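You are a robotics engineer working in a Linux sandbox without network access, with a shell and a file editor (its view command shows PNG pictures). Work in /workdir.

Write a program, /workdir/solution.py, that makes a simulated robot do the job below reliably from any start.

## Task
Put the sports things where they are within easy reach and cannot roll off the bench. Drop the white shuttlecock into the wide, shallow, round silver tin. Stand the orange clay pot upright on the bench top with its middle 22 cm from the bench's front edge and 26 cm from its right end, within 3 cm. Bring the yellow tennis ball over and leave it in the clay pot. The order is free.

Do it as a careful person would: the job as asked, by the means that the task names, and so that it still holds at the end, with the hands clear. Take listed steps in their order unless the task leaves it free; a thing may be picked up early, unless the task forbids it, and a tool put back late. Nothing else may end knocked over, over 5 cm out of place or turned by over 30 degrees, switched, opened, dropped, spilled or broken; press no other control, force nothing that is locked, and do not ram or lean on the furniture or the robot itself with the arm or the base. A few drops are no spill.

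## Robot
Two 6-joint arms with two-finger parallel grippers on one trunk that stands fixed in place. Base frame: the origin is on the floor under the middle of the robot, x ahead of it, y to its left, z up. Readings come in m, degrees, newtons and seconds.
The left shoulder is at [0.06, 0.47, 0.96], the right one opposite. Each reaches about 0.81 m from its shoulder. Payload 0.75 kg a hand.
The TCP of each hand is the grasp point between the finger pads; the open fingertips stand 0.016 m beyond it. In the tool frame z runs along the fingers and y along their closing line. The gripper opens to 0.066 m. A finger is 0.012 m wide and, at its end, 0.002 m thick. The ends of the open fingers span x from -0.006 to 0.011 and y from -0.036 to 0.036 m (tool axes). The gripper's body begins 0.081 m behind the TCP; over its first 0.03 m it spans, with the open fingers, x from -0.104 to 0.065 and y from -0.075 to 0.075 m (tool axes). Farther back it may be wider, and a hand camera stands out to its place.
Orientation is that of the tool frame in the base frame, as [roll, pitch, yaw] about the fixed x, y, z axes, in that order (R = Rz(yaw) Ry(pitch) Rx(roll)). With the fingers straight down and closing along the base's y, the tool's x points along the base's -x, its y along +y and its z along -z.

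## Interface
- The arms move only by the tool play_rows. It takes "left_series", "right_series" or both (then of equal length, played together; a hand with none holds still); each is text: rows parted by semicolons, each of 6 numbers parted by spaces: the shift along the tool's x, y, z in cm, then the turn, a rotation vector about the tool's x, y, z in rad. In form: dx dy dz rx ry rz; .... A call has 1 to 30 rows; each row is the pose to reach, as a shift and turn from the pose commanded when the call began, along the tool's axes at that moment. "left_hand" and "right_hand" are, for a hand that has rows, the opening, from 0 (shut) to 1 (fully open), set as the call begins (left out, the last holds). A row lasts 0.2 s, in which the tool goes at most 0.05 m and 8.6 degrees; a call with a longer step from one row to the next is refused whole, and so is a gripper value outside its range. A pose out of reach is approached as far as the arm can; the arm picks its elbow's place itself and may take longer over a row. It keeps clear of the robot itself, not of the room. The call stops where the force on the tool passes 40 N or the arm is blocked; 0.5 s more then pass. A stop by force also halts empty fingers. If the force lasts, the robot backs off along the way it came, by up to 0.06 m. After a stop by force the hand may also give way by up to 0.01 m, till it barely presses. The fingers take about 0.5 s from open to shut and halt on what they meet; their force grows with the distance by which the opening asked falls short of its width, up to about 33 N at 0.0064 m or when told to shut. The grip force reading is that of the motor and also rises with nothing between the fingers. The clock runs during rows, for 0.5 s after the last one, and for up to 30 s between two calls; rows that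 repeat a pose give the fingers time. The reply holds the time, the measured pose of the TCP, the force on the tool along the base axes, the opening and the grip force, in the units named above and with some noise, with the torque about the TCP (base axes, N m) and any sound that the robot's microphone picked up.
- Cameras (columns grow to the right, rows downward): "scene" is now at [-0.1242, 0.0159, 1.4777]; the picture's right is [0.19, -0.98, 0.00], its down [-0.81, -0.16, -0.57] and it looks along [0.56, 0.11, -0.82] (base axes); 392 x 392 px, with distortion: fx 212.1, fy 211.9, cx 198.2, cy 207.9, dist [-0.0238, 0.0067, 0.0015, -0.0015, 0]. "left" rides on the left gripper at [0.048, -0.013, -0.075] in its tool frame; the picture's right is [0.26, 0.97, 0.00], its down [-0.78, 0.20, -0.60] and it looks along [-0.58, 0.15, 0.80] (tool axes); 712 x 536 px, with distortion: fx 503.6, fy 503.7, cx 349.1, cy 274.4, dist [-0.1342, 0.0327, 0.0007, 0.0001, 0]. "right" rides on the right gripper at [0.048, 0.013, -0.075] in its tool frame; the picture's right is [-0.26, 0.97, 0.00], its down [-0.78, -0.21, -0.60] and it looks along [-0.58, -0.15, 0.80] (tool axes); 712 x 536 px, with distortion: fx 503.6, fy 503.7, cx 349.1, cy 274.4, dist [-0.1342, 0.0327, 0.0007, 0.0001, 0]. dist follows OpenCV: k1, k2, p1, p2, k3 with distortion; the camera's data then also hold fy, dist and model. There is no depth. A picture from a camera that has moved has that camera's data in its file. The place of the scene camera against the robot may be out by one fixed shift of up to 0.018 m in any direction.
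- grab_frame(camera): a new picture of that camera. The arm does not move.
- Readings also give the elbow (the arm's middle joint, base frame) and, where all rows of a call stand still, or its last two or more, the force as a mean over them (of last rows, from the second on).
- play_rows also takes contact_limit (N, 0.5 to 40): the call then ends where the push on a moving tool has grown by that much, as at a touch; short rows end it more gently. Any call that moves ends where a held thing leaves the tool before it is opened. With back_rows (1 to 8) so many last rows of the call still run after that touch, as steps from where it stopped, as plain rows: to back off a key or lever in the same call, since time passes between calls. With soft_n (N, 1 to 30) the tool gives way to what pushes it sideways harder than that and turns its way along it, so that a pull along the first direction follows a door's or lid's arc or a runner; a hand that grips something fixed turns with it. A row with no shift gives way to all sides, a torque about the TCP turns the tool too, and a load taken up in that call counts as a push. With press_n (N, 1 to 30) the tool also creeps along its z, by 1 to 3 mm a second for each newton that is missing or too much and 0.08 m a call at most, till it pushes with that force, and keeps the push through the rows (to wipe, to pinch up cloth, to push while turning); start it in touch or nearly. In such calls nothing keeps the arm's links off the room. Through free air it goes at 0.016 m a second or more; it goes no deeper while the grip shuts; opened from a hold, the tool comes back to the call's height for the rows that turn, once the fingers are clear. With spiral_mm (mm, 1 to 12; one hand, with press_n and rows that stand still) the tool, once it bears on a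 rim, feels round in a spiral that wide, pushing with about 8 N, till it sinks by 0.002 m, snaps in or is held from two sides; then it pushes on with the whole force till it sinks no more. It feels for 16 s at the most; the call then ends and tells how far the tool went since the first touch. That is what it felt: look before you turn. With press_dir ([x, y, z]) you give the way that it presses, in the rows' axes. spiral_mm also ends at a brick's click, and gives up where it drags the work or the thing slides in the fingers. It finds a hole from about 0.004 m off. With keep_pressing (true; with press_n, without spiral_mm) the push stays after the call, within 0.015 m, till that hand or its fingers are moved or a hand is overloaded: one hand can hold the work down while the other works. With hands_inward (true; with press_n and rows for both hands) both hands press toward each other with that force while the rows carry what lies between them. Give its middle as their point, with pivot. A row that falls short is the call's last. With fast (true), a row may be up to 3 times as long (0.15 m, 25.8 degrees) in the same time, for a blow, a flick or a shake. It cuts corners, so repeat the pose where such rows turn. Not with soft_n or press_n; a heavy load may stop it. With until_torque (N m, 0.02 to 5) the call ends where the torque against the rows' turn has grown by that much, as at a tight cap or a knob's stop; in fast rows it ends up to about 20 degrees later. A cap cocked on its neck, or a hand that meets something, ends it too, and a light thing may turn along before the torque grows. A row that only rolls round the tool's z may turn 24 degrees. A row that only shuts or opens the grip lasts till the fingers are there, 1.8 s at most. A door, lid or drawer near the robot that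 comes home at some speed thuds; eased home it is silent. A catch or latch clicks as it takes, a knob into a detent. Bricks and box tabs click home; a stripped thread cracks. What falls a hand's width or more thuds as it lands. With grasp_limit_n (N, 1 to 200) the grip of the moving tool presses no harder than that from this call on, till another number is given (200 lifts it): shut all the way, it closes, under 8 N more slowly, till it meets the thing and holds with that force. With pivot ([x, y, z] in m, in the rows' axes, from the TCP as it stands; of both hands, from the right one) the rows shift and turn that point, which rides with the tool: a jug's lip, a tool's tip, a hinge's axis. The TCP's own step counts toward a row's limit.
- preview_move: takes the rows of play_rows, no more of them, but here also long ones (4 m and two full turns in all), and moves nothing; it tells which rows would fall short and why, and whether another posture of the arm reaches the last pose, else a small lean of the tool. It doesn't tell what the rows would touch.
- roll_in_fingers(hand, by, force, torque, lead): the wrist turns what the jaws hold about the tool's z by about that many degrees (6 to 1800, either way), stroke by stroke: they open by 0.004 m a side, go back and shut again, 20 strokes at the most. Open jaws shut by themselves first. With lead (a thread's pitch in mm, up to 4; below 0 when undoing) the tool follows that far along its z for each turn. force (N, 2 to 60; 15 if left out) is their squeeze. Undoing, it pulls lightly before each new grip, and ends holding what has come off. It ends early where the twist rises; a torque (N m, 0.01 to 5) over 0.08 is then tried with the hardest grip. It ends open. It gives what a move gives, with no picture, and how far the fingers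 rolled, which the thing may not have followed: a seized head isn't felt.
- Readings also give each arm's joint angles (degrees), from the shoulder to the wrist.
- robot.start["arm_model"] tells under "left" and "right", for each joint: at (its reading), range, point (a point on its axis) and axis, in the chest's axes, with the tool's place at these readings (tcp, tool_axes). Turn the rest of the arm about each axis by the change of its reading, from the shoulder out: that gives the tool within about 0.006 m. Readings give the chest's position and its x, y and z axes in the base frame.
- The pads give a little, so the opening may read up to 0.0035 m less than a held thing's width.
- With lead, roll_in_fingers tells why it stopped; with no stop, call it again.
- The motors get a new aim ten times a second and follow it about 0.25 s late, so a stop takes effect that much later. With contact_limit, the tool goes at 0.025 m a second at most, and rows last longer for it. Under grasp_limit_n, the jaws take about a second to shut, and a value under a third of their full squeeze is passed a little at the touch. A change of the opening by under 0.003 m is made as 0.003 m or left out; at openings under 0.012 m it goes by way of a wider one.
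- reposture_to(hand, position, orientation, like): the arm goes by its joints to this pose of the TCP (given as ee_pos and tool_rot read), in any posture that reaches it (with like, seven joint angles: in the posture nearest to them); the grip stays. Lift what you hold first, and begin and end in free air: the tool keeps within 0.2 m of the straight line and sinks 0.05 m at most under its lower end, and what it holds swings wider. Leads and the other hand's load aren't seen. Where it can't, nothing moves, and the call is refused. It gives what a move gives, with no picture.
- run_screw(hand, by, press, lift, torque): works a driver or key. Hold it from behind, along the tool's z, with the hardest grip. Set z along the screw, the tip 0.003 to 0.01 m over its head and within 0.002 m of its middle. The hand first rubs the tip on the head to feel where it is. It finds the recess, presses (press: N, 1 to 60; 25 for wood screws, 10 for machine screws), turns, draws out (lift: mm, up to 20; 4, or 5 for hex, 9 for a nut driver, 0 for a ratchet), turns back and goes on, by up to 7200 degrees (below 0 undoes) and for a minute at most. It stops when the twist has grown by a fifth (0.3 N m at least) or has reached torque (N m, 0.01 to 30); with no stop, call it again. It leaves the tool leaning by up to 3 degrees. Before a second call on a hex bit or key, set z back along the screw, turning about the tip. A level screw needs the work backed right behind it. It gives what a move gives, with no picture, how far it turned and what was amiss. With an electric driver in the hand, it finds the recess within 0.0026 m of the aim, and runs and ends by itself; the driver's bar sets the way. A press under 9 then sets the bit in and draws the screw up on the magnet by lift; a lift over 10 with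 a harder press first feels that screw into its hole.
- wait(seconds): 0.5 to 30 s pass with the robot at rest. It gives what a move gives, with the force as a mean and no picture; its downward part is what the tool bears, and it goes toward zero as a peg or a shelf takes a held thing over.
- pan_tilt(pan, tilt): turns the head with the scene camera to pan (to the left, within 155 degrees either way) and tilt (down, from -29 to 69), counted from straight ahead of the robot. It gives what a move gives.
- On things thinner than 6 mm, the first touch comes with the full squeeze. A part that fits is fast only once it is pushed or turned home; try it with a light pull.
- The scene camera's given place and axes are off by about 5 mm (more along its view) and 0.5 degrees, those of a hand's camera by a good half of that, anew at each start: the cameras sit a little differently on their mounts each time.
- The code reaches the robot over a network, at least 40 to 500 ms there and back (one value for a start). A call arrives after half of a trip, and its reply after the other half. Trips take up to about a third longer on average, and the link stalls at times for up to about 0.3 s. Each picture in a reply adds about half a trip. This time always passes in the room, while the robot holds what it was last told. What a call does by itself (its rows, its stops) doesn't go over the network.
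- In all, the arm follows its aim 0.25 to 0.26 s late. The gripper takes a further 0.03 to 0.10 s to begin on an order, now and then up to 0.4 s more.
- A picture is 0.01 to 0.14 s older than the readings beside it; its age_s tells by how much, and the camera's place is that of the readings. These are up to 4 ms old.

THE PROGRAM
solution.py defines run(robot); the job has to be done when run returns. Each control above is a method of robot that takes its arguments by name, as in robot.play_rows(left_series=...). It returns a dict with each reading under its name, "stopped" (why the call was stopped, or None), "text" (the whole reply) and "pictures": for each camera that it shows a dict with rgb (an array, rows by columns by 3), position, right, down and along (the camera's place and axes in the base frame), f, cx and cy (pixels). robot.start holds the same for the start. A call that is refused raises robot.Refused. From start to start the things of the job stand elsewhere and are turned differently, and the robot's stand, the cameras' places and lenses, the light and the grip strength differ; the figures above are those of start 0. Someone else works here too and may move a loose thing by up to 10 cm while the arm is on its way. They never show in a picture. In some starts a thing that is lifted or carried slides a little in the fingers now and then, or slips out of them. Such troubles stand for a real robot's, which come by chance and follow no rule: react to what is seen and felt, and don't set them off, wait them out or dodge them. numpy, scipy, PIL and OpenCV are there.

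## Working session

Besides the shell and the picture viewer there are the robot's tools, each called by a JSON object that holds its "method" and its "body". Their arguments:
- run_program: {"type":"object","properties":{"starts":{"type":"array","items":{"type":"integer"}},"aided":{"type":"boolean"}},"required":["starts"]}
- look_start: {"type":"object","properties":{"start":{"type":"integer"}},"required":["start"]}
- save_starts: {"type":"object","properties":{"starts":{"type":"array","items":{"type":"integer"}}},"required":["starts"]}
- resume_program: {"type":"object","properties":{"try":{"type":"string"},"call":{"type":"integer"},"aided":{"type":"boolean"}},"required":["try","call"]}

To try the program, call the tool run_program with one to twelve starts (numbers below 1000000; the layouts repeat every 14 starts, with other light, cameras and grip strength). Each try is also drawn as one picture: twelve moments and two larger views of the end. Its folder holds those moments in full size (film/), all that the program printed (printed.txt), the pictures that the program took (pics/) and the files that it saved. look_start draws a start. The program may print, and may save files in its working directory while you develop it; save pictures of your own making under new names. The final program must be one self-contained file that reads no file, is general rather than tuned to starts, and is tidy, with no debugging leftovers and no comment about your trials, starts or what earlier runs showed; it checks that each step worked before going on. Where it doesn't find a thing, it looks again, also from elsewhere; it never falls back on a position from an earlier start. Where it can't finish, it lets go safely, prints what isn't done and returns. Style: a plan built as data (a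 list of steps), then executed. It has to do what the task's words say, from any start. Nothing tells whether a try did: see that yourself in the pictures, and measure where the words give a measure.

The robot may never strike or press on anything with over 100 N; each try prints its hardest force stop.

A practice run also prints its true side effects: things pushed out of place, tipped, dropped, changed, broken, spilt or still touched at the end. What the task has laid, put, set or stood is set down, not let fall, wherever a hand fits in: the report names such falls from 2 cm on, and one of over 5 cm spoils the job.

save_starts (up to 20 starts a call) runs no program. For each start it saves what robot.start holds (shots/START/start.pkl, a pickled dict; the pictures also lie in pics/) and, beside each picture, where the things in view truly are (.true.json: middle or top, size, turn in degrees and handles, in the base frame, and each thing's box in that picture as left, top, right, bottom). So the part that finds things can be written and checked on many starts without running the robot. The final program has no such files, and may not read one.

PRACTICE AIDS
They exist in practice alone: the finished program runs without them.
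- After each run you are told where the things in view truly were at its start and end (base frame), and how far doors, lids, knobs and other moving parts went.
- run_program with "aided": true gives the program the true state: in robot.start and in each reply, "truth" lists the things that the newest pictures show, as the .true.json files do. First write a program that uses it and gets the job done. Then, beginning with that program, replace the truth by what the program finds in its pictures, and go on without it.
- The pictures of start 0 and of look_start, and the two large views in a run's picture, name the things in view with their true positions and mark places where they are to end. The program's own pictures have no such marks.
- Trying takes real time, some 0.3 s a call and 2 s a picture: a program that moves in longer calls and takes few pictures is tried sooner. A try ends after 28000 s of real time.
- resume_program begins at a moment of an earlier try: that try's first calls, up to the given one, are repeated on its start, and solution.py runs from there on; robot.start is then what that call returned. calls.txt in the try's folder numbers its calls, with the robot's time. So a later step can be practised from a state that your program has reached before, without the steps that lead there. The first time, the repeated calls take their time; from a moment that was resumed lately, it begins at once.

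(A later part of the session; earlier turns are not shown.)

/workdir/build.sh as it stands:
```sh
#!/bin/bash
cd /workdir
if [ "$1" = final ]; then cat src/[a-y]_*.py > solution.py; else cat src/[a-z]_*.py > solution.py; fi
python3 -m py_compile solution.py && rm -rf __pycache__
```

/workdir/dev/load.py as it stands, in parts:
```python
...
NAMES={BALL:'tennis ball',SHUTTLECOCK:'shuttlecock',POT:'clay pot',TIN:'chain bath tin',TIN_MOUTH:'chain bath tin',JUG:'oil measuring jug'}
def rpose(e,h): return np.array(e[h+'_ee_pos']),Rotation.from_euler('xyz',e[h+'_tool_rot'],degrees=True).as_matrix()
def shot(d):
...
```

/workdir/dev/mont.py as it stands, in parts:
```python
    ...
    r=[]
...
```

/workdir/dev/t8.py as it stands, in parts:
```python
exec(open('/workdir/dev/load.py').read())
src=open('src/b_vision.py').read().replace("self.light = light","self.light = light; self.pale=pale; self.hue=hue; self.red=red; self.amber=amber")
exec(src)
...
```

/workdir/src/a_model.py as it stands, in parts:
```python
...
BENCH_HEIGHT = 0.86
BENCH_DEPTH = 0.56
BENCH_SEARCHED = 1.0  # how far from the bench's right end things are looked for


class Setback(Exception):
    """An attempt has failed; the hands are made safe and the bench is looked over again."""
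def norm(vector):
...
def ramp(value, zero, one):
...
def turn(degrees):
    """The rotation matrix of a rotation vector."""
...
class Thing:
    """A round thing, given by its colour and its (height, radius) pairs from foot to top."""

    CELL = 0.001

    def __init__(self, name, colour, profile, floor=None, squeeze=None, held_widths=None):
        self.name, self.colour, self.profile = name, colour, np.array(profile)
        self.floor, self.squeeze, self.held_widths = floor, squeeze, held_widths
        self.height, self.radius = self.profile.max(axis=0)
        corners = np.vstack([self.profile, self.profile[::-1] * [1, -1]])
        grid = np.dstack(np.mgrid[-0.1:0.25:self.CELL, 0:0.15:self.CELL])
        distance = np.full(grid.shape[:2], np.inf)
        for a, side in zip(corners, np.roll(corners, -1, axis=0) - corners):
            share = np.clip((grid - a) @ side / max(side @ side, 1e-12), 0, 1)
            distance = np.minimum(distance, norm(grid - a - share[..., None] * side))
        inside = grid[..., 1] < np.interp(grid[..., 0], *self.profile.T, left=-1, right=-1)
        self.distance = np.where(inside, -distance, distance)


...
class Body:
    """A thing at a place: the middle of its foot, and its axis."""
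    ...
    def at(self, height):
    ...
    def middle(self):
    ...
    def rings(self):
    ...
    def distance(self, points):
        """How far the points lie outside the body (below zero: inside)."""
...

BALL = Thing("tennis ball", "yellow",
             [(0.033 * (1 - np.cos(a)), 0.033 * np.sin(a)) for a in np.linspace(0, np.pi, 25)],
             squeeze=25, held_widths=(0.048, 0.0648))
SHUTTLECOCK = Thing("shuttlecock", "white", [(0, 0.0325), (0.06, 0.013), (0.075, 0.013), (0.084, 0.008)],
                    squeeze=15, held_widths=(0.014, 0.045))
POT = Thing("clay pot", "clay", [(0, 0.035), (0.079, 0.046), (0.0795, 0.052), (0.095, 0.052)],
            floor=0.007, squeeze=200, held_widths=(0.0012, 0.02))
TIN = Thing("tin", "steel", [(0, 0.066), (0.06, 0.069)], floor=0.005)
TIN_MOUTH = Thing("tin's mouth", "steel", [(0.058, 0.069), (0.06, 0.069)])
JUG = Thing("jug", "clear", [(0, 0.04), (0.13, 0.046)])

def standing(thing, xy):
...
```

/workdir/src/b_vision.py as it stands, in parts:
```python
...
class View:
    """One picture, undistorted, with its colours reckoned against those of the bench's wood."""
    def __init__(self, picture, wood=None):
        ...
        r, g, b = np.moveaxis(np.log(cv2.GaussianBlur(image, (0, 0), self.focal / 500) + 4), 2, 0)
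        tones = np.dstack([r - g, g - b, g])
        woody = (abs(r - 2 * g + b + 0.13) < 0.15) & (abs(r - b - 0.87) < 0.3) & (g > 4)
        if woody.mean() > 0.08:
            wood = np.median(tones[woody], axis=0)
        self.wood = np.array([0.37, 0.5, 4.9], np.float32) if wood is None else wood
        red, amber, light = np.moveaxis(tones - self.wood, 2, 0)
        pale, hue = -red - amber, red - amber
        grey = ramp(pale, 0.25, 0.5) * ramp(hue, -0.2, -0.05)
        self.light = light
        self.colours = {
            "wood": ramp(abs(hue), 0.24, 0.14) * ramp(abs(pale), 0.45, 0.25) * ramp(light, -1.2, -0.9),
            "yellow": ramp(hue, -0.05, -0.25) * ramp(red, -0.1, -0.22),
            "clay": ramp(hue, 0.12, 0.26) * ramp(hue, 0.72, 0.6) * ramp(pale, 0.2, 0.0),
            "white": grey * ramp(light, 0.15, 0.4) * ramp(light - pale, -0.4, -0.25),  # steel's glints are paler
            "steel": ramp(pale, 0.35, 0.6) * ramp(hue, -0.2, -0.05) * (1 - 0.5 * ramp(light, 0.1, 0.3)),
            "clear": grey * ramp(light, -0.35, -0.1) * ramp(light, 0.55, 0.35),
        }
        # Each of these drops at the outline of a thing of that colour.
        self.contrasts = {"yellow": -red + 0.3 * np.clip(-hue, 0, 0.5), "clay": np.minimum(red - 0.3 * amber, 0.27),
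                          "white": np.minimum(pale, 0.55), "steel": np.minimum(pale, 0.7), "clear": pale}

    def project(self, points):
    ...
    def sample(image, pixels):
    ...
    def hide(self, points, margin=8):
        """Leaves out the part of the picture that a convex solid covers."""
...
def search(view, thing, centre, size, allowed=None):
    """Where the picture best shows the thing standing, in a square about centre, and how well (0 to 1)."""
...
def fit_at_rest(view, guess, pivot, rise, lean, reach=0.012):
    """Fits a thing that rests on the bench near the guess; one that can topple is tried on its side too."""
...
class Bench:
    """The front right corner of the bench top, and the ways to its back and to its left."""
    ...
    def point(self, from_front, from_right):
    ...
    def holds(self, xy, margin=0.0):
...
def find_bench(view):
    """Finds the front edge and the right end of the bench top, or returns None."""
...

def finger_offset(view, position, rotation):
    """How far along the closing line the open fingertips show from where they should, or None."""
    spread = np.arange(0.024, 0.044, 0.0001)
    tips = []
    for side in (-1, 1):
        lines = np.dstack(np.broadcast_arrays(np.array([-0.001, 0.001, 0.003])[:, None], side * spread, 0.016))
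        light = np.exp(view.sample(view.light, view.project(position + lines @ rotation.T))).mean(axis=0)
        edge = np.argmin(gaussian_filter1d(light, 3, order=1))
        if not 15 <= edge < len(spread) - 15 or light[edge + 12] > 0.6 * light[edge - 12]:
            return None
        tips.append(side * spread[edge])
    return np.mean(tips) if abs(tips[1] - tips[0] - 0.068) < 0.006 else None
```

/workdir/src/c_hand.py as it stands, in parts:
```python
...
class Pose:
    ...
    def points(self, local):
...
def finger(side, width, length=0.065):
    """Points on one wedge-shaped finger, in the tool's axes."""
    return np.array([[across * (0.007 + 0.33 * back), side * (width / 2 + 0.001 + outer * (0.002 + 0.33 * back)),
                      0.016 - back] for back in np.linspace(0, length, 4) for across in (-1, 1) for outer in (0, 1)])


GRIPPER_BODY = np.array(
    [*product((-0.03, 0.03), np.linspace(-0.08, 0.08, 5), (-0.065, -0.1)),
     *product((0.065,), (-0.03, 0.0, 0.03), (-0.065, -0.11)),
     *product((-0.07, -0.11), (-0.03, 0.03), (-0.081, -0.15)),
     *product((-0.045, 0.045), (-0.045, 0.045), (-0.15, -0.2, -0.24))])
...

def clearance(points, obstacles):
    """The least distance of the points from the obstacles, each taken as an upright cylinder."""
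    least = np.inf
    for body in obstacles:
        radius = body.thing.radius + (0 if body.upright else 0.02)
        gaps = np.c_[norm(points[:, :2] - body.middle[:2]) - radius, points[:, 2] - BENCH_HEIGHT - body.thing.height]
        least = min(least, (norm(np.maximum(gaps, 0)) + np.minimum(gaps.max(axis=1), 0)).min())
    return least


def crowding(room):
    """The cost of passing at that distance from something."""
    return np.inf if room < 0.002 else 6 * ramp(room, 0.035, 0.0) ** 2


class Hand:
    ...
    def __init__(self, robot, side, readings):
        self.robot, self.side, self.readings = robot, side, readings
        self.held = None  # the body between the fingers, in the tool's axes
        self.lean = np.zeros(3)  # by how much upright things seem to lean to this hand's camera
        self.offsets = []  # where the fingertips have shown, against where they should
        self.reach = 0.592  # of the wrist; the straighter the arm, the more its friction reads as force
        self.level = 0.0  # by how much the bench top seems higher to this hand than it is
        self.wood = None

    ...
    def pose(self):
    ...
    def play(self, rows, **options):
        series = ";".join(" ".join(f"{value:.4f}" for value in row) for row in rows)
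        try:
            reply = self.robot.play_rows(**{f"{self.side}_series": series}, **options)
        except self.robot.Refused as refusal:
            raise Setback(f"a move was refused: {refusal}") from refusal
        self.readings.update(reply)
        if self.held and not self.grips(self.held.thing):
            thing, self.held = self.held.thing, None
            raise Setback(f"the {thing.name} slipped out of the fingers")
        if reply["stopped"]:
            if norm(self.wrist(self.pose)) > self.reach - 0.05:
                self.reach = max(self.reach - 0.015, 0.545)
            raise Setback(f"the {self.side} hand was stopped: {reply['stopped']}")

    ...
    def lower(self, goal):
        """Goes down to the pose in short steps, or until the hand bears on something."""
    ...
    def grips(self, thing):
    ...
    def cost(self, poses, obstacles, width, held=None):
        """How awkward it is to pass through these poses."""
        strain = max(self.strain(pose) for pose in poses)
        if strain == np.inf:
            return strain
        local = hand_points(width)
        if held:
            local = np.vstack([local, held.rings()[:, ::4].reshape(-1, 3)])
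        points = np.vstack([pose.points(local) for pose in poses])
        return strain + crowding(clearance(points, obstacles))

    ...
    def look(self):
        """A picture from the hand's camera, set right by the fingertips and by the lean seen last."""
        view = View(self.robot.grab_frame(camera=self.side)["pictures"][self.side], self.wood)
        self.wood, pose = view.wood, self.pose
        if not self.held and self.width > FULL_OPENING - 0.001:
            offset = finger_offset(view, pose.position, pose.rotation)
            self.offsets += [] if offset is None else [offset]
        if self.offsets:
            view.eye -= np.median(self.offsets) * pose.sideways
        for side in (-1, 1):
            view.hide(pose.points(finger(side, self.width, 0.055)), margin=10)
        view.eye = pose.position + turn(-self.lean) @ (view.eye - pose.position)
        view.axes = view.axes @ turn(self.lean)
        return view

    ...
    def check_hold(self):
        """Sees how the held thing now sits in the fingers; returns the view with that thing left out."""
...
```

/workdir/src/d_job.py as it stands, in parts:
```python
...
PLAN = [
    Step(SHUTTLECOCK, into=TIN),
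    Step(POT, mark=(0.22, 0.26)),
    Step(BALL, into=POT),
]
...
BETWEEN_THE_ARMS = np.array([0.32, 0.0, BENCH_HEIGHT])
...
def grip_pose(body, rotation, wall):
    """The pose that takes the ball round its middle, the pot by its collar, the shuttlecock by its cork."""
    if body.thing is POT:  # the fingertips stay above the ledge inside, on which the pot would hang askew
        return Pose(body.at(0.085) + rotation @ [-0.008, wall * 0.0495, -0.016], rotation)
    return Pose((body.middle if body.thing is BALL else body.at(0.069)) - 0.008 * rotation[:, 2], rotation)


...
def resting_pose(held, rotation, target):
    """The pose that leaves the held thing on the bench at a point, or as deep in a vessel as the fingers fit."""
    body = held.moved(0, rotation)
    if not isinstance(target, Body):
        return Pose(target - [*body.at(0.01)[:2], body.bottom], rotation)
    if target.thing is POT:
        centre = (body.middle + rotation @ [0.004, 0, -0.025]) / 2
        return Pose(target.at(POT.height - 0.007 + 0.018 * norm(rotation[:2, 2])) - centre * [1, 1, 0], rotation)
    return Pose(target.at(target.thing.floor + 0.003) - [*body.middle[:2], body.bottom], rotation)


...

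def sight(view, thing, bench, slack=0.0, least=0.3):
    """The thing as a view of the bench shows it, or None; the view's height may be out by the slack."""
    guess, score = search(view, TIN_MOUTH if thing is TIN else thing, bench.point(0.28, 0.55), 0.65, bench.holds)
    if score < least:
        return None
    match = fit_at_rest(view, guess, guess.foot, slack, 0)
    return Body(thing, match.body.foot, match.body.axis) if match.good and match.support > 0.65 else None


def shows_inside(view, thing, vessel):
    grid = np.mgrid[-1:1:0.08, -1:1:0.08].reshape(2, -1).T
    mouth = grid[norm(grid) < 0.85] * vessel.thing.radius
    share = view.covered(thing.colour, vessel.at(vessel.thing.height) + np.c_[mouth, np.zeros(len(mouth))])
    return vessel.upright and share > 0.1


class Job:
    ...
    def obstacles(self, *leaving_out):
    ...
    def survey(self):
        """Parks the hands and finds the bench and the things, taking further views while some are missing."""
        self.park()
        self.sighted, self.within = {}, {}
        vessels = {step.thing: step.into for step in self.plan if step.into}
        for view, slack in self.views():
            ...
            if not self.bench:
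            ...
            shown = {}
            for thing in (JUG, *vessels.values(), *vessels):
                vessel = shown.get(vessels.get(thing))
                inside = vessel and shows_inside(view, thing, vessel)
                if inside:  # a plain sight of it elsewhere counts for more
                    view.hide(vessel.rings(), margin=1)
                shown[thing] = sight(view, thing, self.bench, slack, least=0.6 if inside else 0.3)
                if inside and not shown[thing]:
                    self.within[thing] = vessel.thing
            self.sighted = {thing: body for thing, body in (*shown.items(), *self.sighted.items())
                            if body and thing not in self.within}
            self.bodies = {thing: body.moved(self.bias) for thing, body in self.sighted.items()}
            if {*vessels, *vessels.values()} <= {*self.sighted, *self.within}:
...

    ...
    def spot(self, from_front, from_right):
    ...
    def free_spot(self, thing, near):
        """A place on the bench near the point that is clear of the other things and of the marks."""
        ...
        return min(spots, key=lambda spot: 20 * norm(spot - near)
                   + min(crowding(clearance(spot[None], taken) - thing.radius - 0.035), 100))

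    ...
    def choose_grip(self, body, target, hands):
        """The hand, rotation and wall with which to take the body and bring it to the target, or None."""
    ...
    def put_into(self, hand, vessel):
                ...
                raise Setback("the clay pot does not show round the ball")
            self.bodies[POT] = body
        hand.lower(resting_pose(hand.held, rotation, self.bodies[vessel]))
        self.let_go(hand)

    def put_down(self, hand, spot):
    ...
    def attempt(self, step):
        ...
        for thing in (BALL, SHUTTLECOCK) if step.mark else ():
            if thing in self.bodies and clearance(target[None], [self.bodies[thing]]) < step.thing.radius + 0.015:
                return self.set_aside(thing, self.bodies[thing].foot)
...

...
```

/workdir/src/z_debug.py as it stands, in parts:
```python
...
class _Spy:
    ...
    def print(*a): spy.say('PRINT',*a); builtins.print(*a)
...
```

```bash
cd /workdir && cp -r src src_v2 && python3 - <<'E'
p='src/b_vision.py'; s=open(p).read()
old=s[s.index("def finger_offset("):]
new='''def fingertip_outline(margin):
    """Points so far outside the outline of the open fingertips as their camera sees it, in the tool's axes."""
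    back = np.linspace(0.001, 0.014, 8)
    half = 0.005 + 0.19 * back + margin
    lines = [(np.linspace(-0.004, 0.004, 16), -margin, 0.0), (half, 0.0018 + 0.5 * back, -back), (-half, 0.0, -back)]
    tip = np.vstack([np.transpose(np.broadcast_arrays(*line)) for line in lines]) + PADS + [0, 0.033, 0.016]
    return np.vstack([tip, tip * [1, -1, 1]])


def camera_offset(view, position, rotation):
    """How far a hand's camera sits from its given place in the tool's axes, by the open fingertips; or None."""
    light, offset = np.exp(view.light), np.zeros(3)
    for step, margin in ((0.00125, 0.001), (0.00025, 0.0004)):
        trials = offset + step * np.mgrid[-7:8, -7:8, -7:8].reshape(3, -1).T
        lines = [position + (fingertip_outline(side * margin) - trials[:, None]) @ rotation.T for side in (1, -1)]
        outside, inside = view.sample(light, view.project(np.array(lines)))
        best = np.argmax((outside - inside).mean(axis=1))
        offset = trials[best]
    return offset if np.mean(outside[best] > 1.5 * inside[best]) > 0.6 else None
'''
s=s.replace(old,new)
s=s.replace('''            "steel": ramp(pale, 0.35, 0.6) * ramp(hue, -0.2, -0.05) * (1 - 0.5 * ramp(light, 0.1, 0.3)),''',
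'''            "steel": grey * ramp(pale, 0.35, 0.6) * (1 - 0.5 * ramp(light, 0.1, 0.3)),''')
s=s.replace("grey = ramp(pale, 0.25, 0.5) * ramp(hue, -0.2, -0.05)","grey = ramp(pale, 0.25, 0.5) * ramp(pale, 1.5, 1.2) * ramp(hue, -0.2, -0.05)")
open(p,'w').write(s)
p='src/a_model.py'; s=open(p).read()
s=s.replace('''BENCH_SEARCHED = 1.0  # how far from the bench's right end things are looked for
''','''BENCH_SEARCHED = 1.0  # how far from the bench's right end things are looked for
PADS = np.array([0.0033, 0.0, 0.0])  # the middle of the finger pads, in the tool's axes
''')
open(p,'w').write(s)
E
cat > dev/t14.py <<'E'
exec(open('/workdir/dev/load.py').read())
allm=[]
for run in sorted(glob.glob('runs/0[01][089]_*')):
    log,_=pickle.load(open(run+'/log.pkl','rb')); line=run[-4:]
    for h in ('left','right'):
        o=[camera_offset(View(pic),*rpose(e,h)) for e,cam,pic,_ in log if cam==h and e[cam+'_gripper_width']>0.065]
        g=np.array([x for x in o if x is not None])*1000
        if len(g): line+=f' | {h[0]} {len(g)}/{len(o)} med {np.median(g,0)} maxdev {abs(g-np.median(g,0)).max(0)}'; allm.append(np.median(g,0))
    print(line,flush=True)
print(np.mean(allm,0),np.std(allm,0))
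E
time python3 dev/t14.py; cat dev/t9.py
```

```text
t196 | l 1/2 med [-3.2  2.3  1.5] maxdev [0. 0. 0.] | r 10/10 med [-0.4 -1.5  2.5] maxdev [0.9 1.5 4.5]
t197 | l 2/2 med [ 0.8  0.9 -0.6] maxdev [0.  0.1 0.1] | r 18/18 med [-0.9  0.   2. ] maxdev [0.4 0.8 0.5]
t198 | l 2/4 med [ 0.1 -1.  -1.9] maxdev [0.4 0.2 0.1] | r 9/10 med [ 0.   1.8 -2.3] maxdev [0.8 1.  2. ]
t200 | r 11/12 med [ 1.2  2.3 -0.8] maxdev [0.8 1.  2.8]
t201 | l 3/4 med [-0.2 -1.8 -3.8] maxdev [0.2 0.2 0.3] | r 5/6 med [ 3.5 -2.5 -4.8] maxdev [0.7 0.5 1. ]
t202 | l 2/2 med [-1.  -4.6 -2. ] maxdev [0.  0.1 0. ] | r 10/10 med [-1.  -1.9  3.9] maxdev [0.5 0.4 0.4]
t203 | l 1/3 med [-2.8  2.8  1. ] maxdev [0. 0. 0.] | r 4/7 med [ 0.  -2.1  4.6] maxdev [0.8 0.9 0.6]
t204 | r 4/7 med [-1.   0.5 -2.1] maxdev [0.8 0.5 0.4]
t205 | r 6/7 med [0.5 0.1 1. ] maxdev [0.5 0.4 0.2]
t206 | l 2/2 med [-2.6  0.4 -0.5] maxdev [0.1 0.1 0.2] | r 6/7 med [-1.2 -0.1  0. ] maxdev [0.2 0.4 0.2]
t207 | l 2/2 med [-1.9  0.1  3.1] maxdev [0.1 0.1 0.1] | r 5/7 med [ 5.5  1.2 -0.8] maxdev [2.2 2.8 4.8]
t208 | r 7/7 med [-4.2  0.8 -0.8] maxdev [0.2 0.5 0.5]
t209 | l 2/2 med [-2.6  0.4 -0.9] maxdev [0.1 0.1 0.1] | r 6/7 med [-0.5 -3.5 -1.5] maxdev [0.5 0.3 0.2]
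t210 | l 1/6 med [-0.2  1.8 -3. ] maxdev [0. 0. 0.] | r 3/3 med [ 0. -1.  2.] maxdev [0.5 0.2 0.2]
1002 | l 2/2 med [-4.   3.5  3.2] maxdev [0.  0.2 0.2] | r 6/7 med [-0.6 -0.2  3.5] maxdev [2.4 1.  5.5]
1003 | l 1/2 med [ 1.8  0.8 -3.2] maxdev [0. 0. 0.] | r 7/7 med [ 3.8  2.8 -4.5] maxdev [0.5 0.5 0.8]
1004 | l 2/4 med [ 5.1 -0.6 -2.1] maxdev [0.1 0.1 0.4] | r 8/8 med [-0.8 -1.  -0.2] maxdev [2.  0.8 5. ]
1005 | l 2/2 med [-3.5  1.2  0.1] maxdev [0.2 0.2 0.1] | r 11/12 med [-4.   0.   4.8] maxdev [0.5 0.5 0.8]
1006 | l 2/2 med [ 0.8  2.5 -0.2] maxdev [0. 0. 0.] | r 12/12 med [-0.2 -2.1 -0.8] maxdev [0.2 0.4 0.8]
1007 | l 2/2 med [ 0.8  3.8 -0.8] maxdev [0.  0.3 0. ] | r 7/7 med [-1.8  2.3  0.8] maxdev [1.2 0.8 0.8]
1008 | l 1/2 med [-2.3  2.  -0.8] maxdev [0. 0. 0.] | r 7/7 med [ 1.   4.  -2.5] maxdev [0.5 0.5 1. ]
1009 | l 2/2 med [-0.2  1.4  4.5] maxdev [0.  0.1 0. ] | r 4/7 med [ 2.1 -2.9 -2. ] maxdev [0.4 0.1 0.5]
1010 | l 6/8 med [-1.4  3.1  5.2] maxdev [0.4 0.4 0.5] | r 4/7 med [2.1 1.5 1.5] maxdev [0.6 0.5 0.2]
1011 | l 2/2 med [-0.9  3.2 -3.9] maxdev [0.1 0.2 0.1] | r 6/7 med [-5.4 -3.5 -0.4] maxdev [0.9 0.5 2.6]
1012 | l 1/2 med [ 1.2  0.2 -1.2] maxdev [0. 0. 0.] | r 7/7 med [-0.5  0.5 -2. ] maxdev [1. 1. 3.]
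1013 | l 1/2 med [ 4.5 -1.8 -4.8] maxdev [0. 0. 0.] | r 7/9 med [ 3.8 -3.8 -1.5] maxdev [0.3 0.3 0.5]
[-0.2  0.2 -0.2] [2.4 2.1 2.6]
exec(open('/workdir/dev/load.py').read())
import collections
R=collections.defaultdict(list)
for run in sorted(glob.glob('runs/00[789]*')):
    log,fits=pickle.load(open(run+'/log.pkl','rb'))
    sc=[e for e in log if e[1]=='scene']; B=find_bench(View(sc[0][2]))
    for e in (sc[0],sc[-1]):
        v=View(e[2]); T=e[3]
        for th,ve in ((SHUTTLECOCK,TIN),(BALL,POT)):
            ves=sight(v,ve,B); ins=norm(np.subtract(T[NAMES[th]]['centre'],T[NAMES[ve]]['centre']))<0.05
            if ins: v.hide(ves.rings(),2)
            b,s=search(v,th,B.point(.28,.55),.65,B.holds); R[th.name,ins].append(round(s,2))
    for i,e in enumerate(log[:3]):
        if e[1]=='left' and i==1:
            b,s=search(View(e[2]),SHUTTLECOCK,np.array(e[3]['shuttlecock']['centre']),.16); R['hand'].append(round(s,2))
for k,a in R.items(): print(k,sorted(map(float,a)))
real	0m37.279s
user	0m33.631s
sys	0m4.651s
```

```bash
cd /workdir && cat > dev/t15.py <<'E'
exec(open('/workdir/dev/load.py').read())
def co(view, position, rotation, mode):
    light, offset = np.exp(view.light*(0.5 if mode==2 else 1)), np.zeros(3)
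    for step, margin in ((0.00125, 0.001), (0.00025, 0.0004)):
        trials = offset + step * np.mgrid[-7:8, -7:8, -7:8].reshape(3, -1).T
        lines = [position + (fingertip_outline(side * margin) - trials[:, None]) @ rotation.T for side in (1, -1)]
        outside, inside = view.sample(light, view.project(np.array(lines)))
        c=(outside-inside)/(outside+inside)
        best = np.argmax((c if mode==1 else outside - inside).mean(axis=1))
        offset = trials[best]
    return offset*1000, c[best].reshape(2,-1)*(2 if mode==2 else 1)
res={}
for run in sorted(glob.glob('runs/0[01][089]_*')):
    log,_=pickle.load(open(run+'/log.pkl','rb'))
    for k,(e,cam,pic,_) in enumerate(log):
        if cam!='scene' and e[cam+'_gripper_width']>0.065:
            v=View(pic); res[run[-4:],cam,k]=[co(v,*rpose(e,cam),m) for m in range(3)]
pickle.dump(res,open('/tmp/co.pkl','wb'))
E
python3 dev/t15.py; cat > dev/t16.py <<'E'
import pickle,numpy as np,collections
np.set_printoptions(precision=2,suppress=True,linewidth=200)
res=pickle.load(open('/tmp/co.pkl','rb'))
for m in range(3):
    G=collections.defaultdict(list)
    for k,r in res.items(): G[k[:2]].append(r[m][0])
    med={k:np.median(v,0) for k,v in G.items()}
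    dev=np.array([abs(r[m][0]-med[k[:2]]).max() for k,r in res.items()]); left=np.array([k[1]=='left' for k in res])
    print('mode',m,'mean',np.mean(list(med.values()),0),'n',len(dev),'dev>1',(dev>1).sum(),'dev>2',(dev>2).sum())
    for thr in (0.1,0.15,0.2):
        for sh in (0.4,0.5,0.6):
            ok=np.array([(r[m][1]>thr).mean(1).min()>sh for r in res.values()])
            print('  ',thr,sh,'ok %.2f left ok %.2f'%(ok.mean(),ok[left].mean()),'dev>1',(dev[ok]>1).sum(),'max %.1f'%dev[ok].max(),end=';')
        print()
E
python3 dev/t16.py
```

```text
mode 0 mean [-0.16  0.22 -0.33] n 278 dev>1 31 dev>2 25
   0.1 0.4 ok 0.96 left ok 0.94 dev>1 23 max 9.2;   0.1 0.5 ok 0.93 left ok 0.92 dev>1 16 max 9.2;   0.1 0.6 ok 0.88 left ok 0.84 dev>1 8 max 3.0;
   0.15 0.4 ok 0.91 left ok 0.78 dev>1 18 max 9.2;   0.15 0.5 ok 0.84 left ok 0.71 dev>1 7 max 5.5;   0.15 0.6 ok 0.80 left ok 0.68 dev>1 4 max 2.3;
   0.2 0.4 ok 0.84 left ok 0.67 dev>1 11 max 5.5;   0.2 0.5 ok 0.73 left ok 0.59 dev>1 5 max 2.8;   0.2 0.6 ok 0.67 left ok 0.54 dev>1 3 max 1.8;
mode 1 mean [-0.18  0.23 -0.14] n 278 dev>1 17 dev>2 13
   0.1 0.4 ok 0.97 left ok 0.97 dev>1 12 max 5.5;   0.1 0.5 ok 0.94 left ok 0.95 dev>1 5 max 5.5;   0.1 0.6 ok 0.91 left ok 0.89 dev>1 2 max 2.6;
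   0.15 0.4 ok 0.92 left ok 0.81 dev>1 8 max 5.5;   0.15 0.5 ok 0.87 left ok 0.73 dev>1 2 max 2.6;   0.15 0.6 ok 0.83 left ok 0.70 dev>1 2 max 2.6;
   0.2 0.4 ok 0.86 left ok 0.67 dev>1 7 max 5.5;   0.2 0.5 ok 0.76 left ok 0.60 dev>1 1 max 1.8;   0.2 0.6 ok 0.69 left ok 0.51 dev>1 1 max 1.8;
mode 2 mean [-0.16  0.22 -0.22] n 278 dev>1 26 dev>2 21
   0.1 0.4 ok 0.97 left ok 0.94 dev>1 20 max 5.8;   0.1 0.5 ok 0.92 left ok 0.94 dev>1 11 max 5.8;   0.1 0.6 ok 0.88 left ok 0.86 dev>1 5 max 3.5;
   0.15 0.4 ok 0.91 left ok 0.78 dev>1 15 max 5.8;   0.15 0.5 ok 0.85 left ok 0.71 dev>1 6 max 5.5;   0.15 0.6 ok 0.81 left ok 0.68 dev>1 4 max 2.5;
   0.2 0.4 ok 0.85 left ok 0.67 dev>1 10 max 5.5;   0.2 0.5 ok 0.75 left ok 0.59 dev>1 4 max 2.6;   0.2 0.6 ok 0.68 left ok 0.54 dev>1 3 max 1.5;
```

```bash
cd /workdir && python3 - <<'E'
p='src/b_vision.py'; s=open(p).read()
old=s[s.index("    light, offset = np.exp(view.light), np.zeros(3)"):]
new='''    light, offset = np.exp(view.light), np.zeros(3)
    for step, margin in ((0.00125, 0.001), (0.00025, 0.0004)):
        trials = offset + step * np.mgrid[-7:8, -7:8, -7:8].reshape(3, -1).T
        lines = [position + (fingertip_outline(side * margin) - trials[:, None]) @ rotation.T for side in (1, -1)]
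        outside, inside = view.sample(light, view.project(np.array(lines)))
        contrast = (outside - inside) / (outside + inside + 1e-6)
        best = np.argmax(contrast.mean(axis=1))
        offset = trials[best]
    shown = (contrast[best] > 0.1).reshape(2, -1).mean(axis=1)
    return offset if shown.min() > 0.6 else None
'''
s=s.replace(old,new); open(p,'w').write(s)
p='src/c_hand.py'; s=open(p).read()
s=s.replace('''            offset = finger_offset(view, pose.position, pose.rotation)''','''            offset = camera_offset(view, pose.position, pose.rotation)''')
s=s.replace("view.eye -= np.median(self.offsets) * pose.sideways","view.eye += pose.rotation @ np.median(self.offsets, axis=0)")
s=s.replace("self.offsets = []  # where the fingertips have shown, against where they should","self.offsets = []  # of the camera from its given place, one for each picture that told")
s=s.replace('''    return np.array([[across * (0.007 + 0.33 * back), side * (width / 2 + 0.001 + outer * (0.002 + 0.33 * back)),
                      0.016 - back] for back in np.linspace(0, length, 4) for across in (-1, 1) for outer in (0, 1)])''',
'''    return PADS + [[across * (0.006 + 0.3 * back), side * (width / 2 + outer * (0.003 + 0.4 * back)), 0.016 - back]
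                   for back in np.linspace(0, length, 4) for across in (-1, 1) for outer in (0, 1)]''')
open(p,'w').write(s)
E
cat > dev/t17.py <<'E'
exec(open('/workdir/dev/load.py').read())
import collections
R=collections.defaultdict(list)
for run in sorted(glob.glob('runs/0[01][089]_*')):
    log,fits=pickle.load(open(run+'/log.pkl','rb'))
    sc=[e for e in log if e[1]=='scene']; B=find_bench(View(sc[0][2]))
    for e in [sc[0],sc[-1]]+([sc[3],sc[4]] if run[-4:]=='1004' else []):
        T=e[3]
        for th,shape in ((TIN,TIN_MOUTH),(POT,POT),(JUG,JUG),(BALL,BALL),(SHUTTLECOCK,SHUTTLECOCK)):
            if th in (BALL,SHUTTLECOCK) and e is not sc[0]: continue
            v=View(e[2]); c=np.array(T[NAMES[th]]['centre'])
            b,s=search(v,shape,B.point(.28,.55),.65,lambda g:norm(g-c[:2])<0.06)
            b2,s2=search(v,shape,B.point(.28,.55),.65,lambda g:B.holds(g)&(norm(g-c[:2])>0.12))
            m=fit_at_rest(v,b2,b2.foot,0,0) if s2>0.3 else None
            R[th.name,e is sc[0]].append((s,s2,m.support if m and m.good else 0,*(b2.foot[:2]-B.corner)))
for k,a in R.items():
    a=np.array(a); i=np.argsort(-a[:,1])[:3]; print(k,'own %.2f..%.2f'%(a[:,0].min(),a[:,0].max()),'distractors',np.round(a[i,1:],2).tolist(),'max sup %.2f'%a[:,2].max())
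E
python3 dev/t17.py
```

```text
('tin', True) own 0.70..0.87 distractors [[0.45, 0.86, 0.45, 0.57], [0.44, 0.89, 0.46, 0.56], [0.42, 0.8, 0.44, 0.55]] max sup 0.89
('clay pot', True) own 0.66..0.69 distractors [[0.35, 0.94, 0.52, 0.16], [0.32, 0.99, 0.53, 0.13], [0.29, 0.0, 0.48, 0.18]] max sup 0.99
('jug', True) own 0.53..0.63 distractors [[0.53, 0.75, 0.36, 0.54], [0.52, 0.83, 0.36, 0.55], [0.51, 0.77, 0.36, 0.56]] max sup 0.83
('tennis ball', True) own 0.73..0.79 distractors [[0.42, 0.76, 0.09, 0.83], [0.34, 0.92, 0.08, 1.0], [0.3, 0.0, 0.1, 0.84]] max sup 0.92
('shuttlecock', True) own 0.75..0.78 distractors [[0.36, 0.63, 0.46, 0.37], [0.35, 0.67, 0.46, 0.37], [0.35, 0.0, 0.56, -0.0]] max sup 0.75
('tin', False) own 0.62..0.79 distractors [[0.44, 0.87, 0.45, 0.56], [0.44, 0.89, 0.46, 0.56], [0.43, 0.85, 0.44, 0.56]] max sup 0.89
('clay pot', False) own 0.41..0.68 distractors [[0.27, 0.0, 0.54, 0.06], [0.25, 0.0, 0.54, 0.06], [0.23, 0.0, 0.35, 0.23]] max sup 0.00
('jug', False) own 0.54..0.63 distractors [[0.48, 0.71, 0.38, 0.54], [0.46, 0.73, 0.38, 0.52], [0.44, 0.68, 0.4, 0.53]] max sup 0.83
```

```bash
cd /workdir && python3 - <<'E'
def edit(p,pairs):
    s=open(p).read()
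    for a,b in pairs:
        assert s.count(a)==1,(p,a,s.count(a))
        s=s.replace(a,b)
    open(p,'w').write(s)
edit('src/a_model.py',[
('''    """A round thing, given by its colour and its (height, radius) pairs from foot to top."""''',
'''    """A round thing, given by its colour and its (height, radius) pairs from foot to top.

    A search has to reach its least score to count. A vessel has a floor; what is carried has a squeeze and
    the range of widths that the fingers read when they hold it.
    """'''),
("def __init__(self, name, colour, profile, floor=None, squeeze=None, held_widths=None):\n        self.name, self.colour, self.profile = name, colour, np.array(profile)",
 "def __init__(self, name, colour, least, profile, floor=None, squeeze=None, held_widths=None):\n        self.name, self.colour, self.least, self.profile = name, colour, least, np.array(profile)"),
('Thing("tennis ball", "yellow",','Thing("tennis ball", "yellow", 0.48,'),
('Thing("shuttlecock", "white", [','Thing("shuttlecock", "white", 0.39, ['),
('Thing("clay pot", "clay", [','Thing("clay pot", "clay", 0.3, ['),
('Thing("tin", "steel", [','Thing("tin", "steel", 0.5, ['),
('''Thing("tin's mouth", "steel", [''','''Thing("tin's mouth", "steel", 0.5, ['''),
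('Thing("jug", "clear", [','Thing("jug", "clear", 0.35, ['),
])
s=open('src/c_hand.py').read()
edit('src/c_hand.py',[
(s[s.index("def clearance("):s.index("def crowding(")],
'''def clearance(points, obstacles):
    """The least distance of the points from the obstacles."""
    return min((body.distance(points.reshape(-1, 3)).min() for body in obstacles), default=np.inf)


'''),
('''        if self.held and not self.grips(self.held.thing):
            thing, self.held = self.held.thing, None
            raise Setback(f"the {thing.name} slipped out of the fingers")
        if reply["stopped"]:
''','''        emptied = "left the tool" in (reply["stopped"] or "")
        if self.held and (emptied or not self.grips(self.held.thing)):
            thing, self.held = self.held.thing, None
            raise Setback(f"the {thing.name} slipped out of the fingers")
        if reply["stopped"] and not emptied:
'''),
('''        return strain + crowding(clearance(points, obstacles))''',
'''        over_bench = min(pose.points(GRIPPER_BODY)[:, 2].min() for pose in poses) - BENCH_HEIGHT
        return strain + crowding(min(clearance(points, obstacles), over_bench))'''),
])
s=open('src/d_job.py').read()
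edit('src/d_job.py',[
("    return Pose((body.middle if body.thing is BALL else body.at(0.069)) - 0.008 * rotation[:, 2], rotation)",
 "    point, short = (body.middle, 0.008) if body.thing is BALL else (body.at(0.069), 0.005)\n    return Pose(point - rotation @ (PADS + [0, 0, short]), rotation)"),
("    return Pose(target.at(target.thing.floor + 0.003) - [*body.middle[:2], body.bottom], rotation)",
 "    gap = 0.003 if body.upright else 0.018\n    return Pose(target.at(target.thing.floor + gap) - [*body.middle[:2], body.bottom], rotation)"),
(s[s.index("def sight("):s.index("def shows_inside(")],
'''def sight(view, thing, bench, slack=0.0, others=(), least=0.0):
    """The thing as a view of the bench shows it apart from the others, or None.

    The view's height may be out by the slack.
    """
    def free(xy):
        return np.all([bench.holds(xy), *(norm(xy - body.middle[:2]) > body.thing.radius for body in others)], axis=0)

    guess, score = search(view, TIN_MOUTH if thing is TIN else thing, bench.point(0.28, 0.55), 0.65, free)
    if score < max(thing.least, least):
        return None
    match = fit_at_rest(view, guess, guess.foot, slack, 0)
    return Body(thing, match.body.foot, match.body.axis) if match.good and match.support > 0.65 else None


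'''),
('''            for thing in (JUG, *vessels.values(), *vessels):
                vessel = shown.get(vessels.get(thing))
                inside = vessel and shows_inside(view, thing, vessel)
                if inside:  # a plain sight of it elsewhere counts for more
                    view.hide(vessel.rings(), margin=1)
                shown[thing] = sight(view, thing, self.bench, slack, least=0.6 if inside else 0.3)
                if inside and not shown[thing]:
                    self.within[thing] = vessel.thing
            self.sighted = {thing: body for thing, body in (*shown.items(), *self.sighted.items())
                            if body and thing not in self.within}
''','''            for thing in (*vessels.values(), JUG, *vessels):
                vessel = shown.get(vessels.get(thing))
                inside = vessel and shows_inside(view, thing, vessel)
                if inside:  # only a plain sight of it elsewhere counts for more
                    view.hide(vessel.rings(), margin=1)
                if body := sight(view, thing, self.bench, slack, shown.values(), 0.6 if inside else 0.0):
                    shown[thing] = body
                elif inside:
                    self.within[thing] = vessel.thing
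            self.sighted = {thing: body for thing, body in (shown | self.sighted).items() if thing not in self.within}
'''),
('''                   + min(crowding(clearance(spot[None], taken) - thing.radius - 0.035), 100))''',
 '''                   + min(crowding(clearance(standing(thing, spot).rings(), taken) - 0.035), 100))'''),
('''clearance(target[None], [self.bodies[thing]]) < step.thing.radius + 0.015:''',
 '''clearance(standing(step.thing, target).rings(), [self.bodies[thing]]) < 0.012:'''),
('''            self.bodies[POT] = body
        hand.lower(''','''            self.bodies[POT] = body
        if vessel is not POT:
            hand.check_hold()
        hand.lower('''),
])
E
python3 dev/t5.py
cat > dev/t18.py <<'E'
exec(open('/workdir/dev/load.py').read())
class R: pass
for i in (2,1,0):
    s,T=shot(f'shots/{i}'); r=R(); r.start=s; j=Job(r,PLAN)
    j.bench=Bench(np.array([0.19,T['parts bench top']['top'][1]-0.7]),np.eye(2))
    mark=j.spot(.22,.26)
    for d in (0.076,0.09,0.11):
        line=f'{i} d{d}'
        for a in range(0,360,30):
            j.bodies={th:standing(th,T[NAMES[th]]['centre']) for th in (TIN,JUG)}; j.bodies[POT]=standing(POT,mark)
            b=j.bodies[BALL]=standing(BALL,mark+turn([0,0,a])@[d,0,0])
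            if clearance(b.rings(),[j.bodies[JUG]])<0: line+=f' {a}:jug'; continue
            c=j.choose_grip(b,j.bodies[POT],j.hands.values()); k=''
            if not c: c=j.choose_grip(b,j.free_spot(BALL,BETWEEN_THE_ARMS),j.hands.values()); k='R'
            line+=f' {a}:'+(k+c[0].side[0]+'%.0f'%np.degrees(np.arccos(-c[1][2,2])) if c else '--')
        print(line,flush=True)
E
python3 dev/t18.py
```

```text
 0 | l t 0 s  0 w 0 -> t 0 s -0 c0.0 | r t35 s  5 w-1 -> t35 s  5 c0.0 | r t40 s-30 w 0 -> t15 s  0 c5.2 0.8s
 1 | l t20 s -0 w 0 -> t20 s  0 c0.2 | r t30 s  5 w-1 -> t30 s  5 c0.0 | r t10 s-60 w 0 -> t 5 s  0 c2.5 1.0s
 2 | l t30 s  0 w 0 -> t30 s  0 c0.2 | r t15 s  5 w-1 -> t15 s  6 c0.0 | r t25 s -0 w 0 -> t 0 s  0 c0.3 0.9s
 3 | l t30 s  0 w 0 -> t30 s -0 c0.2 | r t 0 s  6 w-1 -> t 0 s  6 c0.0 | r t15 s 15 w 0 -> t 0 s  0 c0.3 0.8s
 4 | l t10 s  0 w 0 -> t10 s -0 c0.1 | r t25 s  5 w-1 -> t25 s  5 c0.0 | r t30 s-30 w 0 -> t15 s  0 c5.2 0.9s
 5 | l t25 s -0 w 0 -> t25 s  0 c0.1 | r t25 s -5 w 1 -> t25 s -6 c0.0 | r t25 s-45 w 0 -> t 0 s  0 c0.3 0.8s
 6 | l t25 s  0 w 0 -> t25 s -0 c0.0 | r t10 s -6 w 1 -> t10 s -5 c0.0 | r t40 s-60 w 0 -> t 5 s  0 c2.5 0.8s
 7 | l t25 s  0 w 0 -> t25 s -0 c0.0 | r t15 s  5 w-1 -> t15 s  6 c0.0 | r t 0 s 15 w 0 -> t 0 s  0 c0.3 0.7s
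 8 | l t25 s  0 w 0 -> t25 s  0 c0.0 | r t10 s -6 w 1 -> t10 s -5 c0.0 | r t50 s  0 w 0 -> t 5 s  0 c2.5 0.8s
 9 | l t30 s -0 w 0 -> t30 s  0 c0.0 | r t35 s  5 w-1 -> t35 s  6 c0.0 | r t35 s  0 w 0 -> t 5 s  0 c2.5 1.1s
10 | l t25 s  0 w 0 -> t25 s  0 c0.0 | r t35 s -5 w 1 -> t35 s -5 c0.0 | r t40 s-30 w 0 -> t15 s  0 c5.2 1.0s
11 | l t30 s 15 w 0 -> t30 s  0 c0.0 | r t30 s  5 w-1 -> t30 s  6 c0.0 | r t35 s-60 w 0 -> t 0 s  0 c0.3 0.9s
12 | l t25 s -0 w 0 -> t25 s  0 c0.0 | r t20 s -5 w 1 -> t20 s -5 c0.0 | r t30 s -0 w 0 -> t15 s  0 c5.2 1.0s
13 | l t10 s  0 w 0 -> t10 s -0 c0.1 | r t35 s  5 w-1 -> t35 s  6 c0.0 | r t30 s-15 w 0 -> t 5 s  0 c2.5 0.7s
2 d0.076 0:-- 30:-- 60:-- 90:r0 120:r0 150:r20 180:r20 210:r20 240:r20 270:r20 300:r20 330:r0
2 d0.09 0:-- 30:jug 60:-- 90:r5 120:r0 150:r15 180:r15 210:r15 240:r15 270:r15 300:r15 330:r0
2 d0.11 0:r40 30:jug 60:Rl40 90:r5 120:r20 150:r0 180:r0 210:r5 240:r5 270:r5 300:r5 330:r0
1 d0.076 0:-- 30:jug 60:-- 90:Rl30 120:r0 150:r20 180:r20 210:r20 240:r20 270:r20 300:r20 330:r25
1 d0.09 0:jug 30:jug 60:jug 90:Rl30 120:r0 150:r15 180:r15 210:r15 240:r15 270:r15 300:r15 330:r35
1 d0.11 0:jug 30:jug 60:jug 90:r40 120:r30 150:r10 180:r5 210:r0 240:r5 270:r0 300:r10 330:r30
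0 d0.076 0:-- 30:-- 60:-- 90:Rl10 120:Rl15 150:r30 180:r20 210:r20 240:r20 270:r20 300:r20 330:--
0 d0.09 0:-- 30:-- 60:-- 90:Rl30 120:r35 150:r20 180:r15 210:r15 240:r15 270:r15 300:r15 330:r35
0 d0.11 0:r40 30:jug 60:Rl50 90:Rl20 120:r35 150:r15 180:r5 210:r0 240:r0 270:r5 300:r10 330:r35
```

```bash
cd /workdir && ./build.sh
```

```text
(no output)
```

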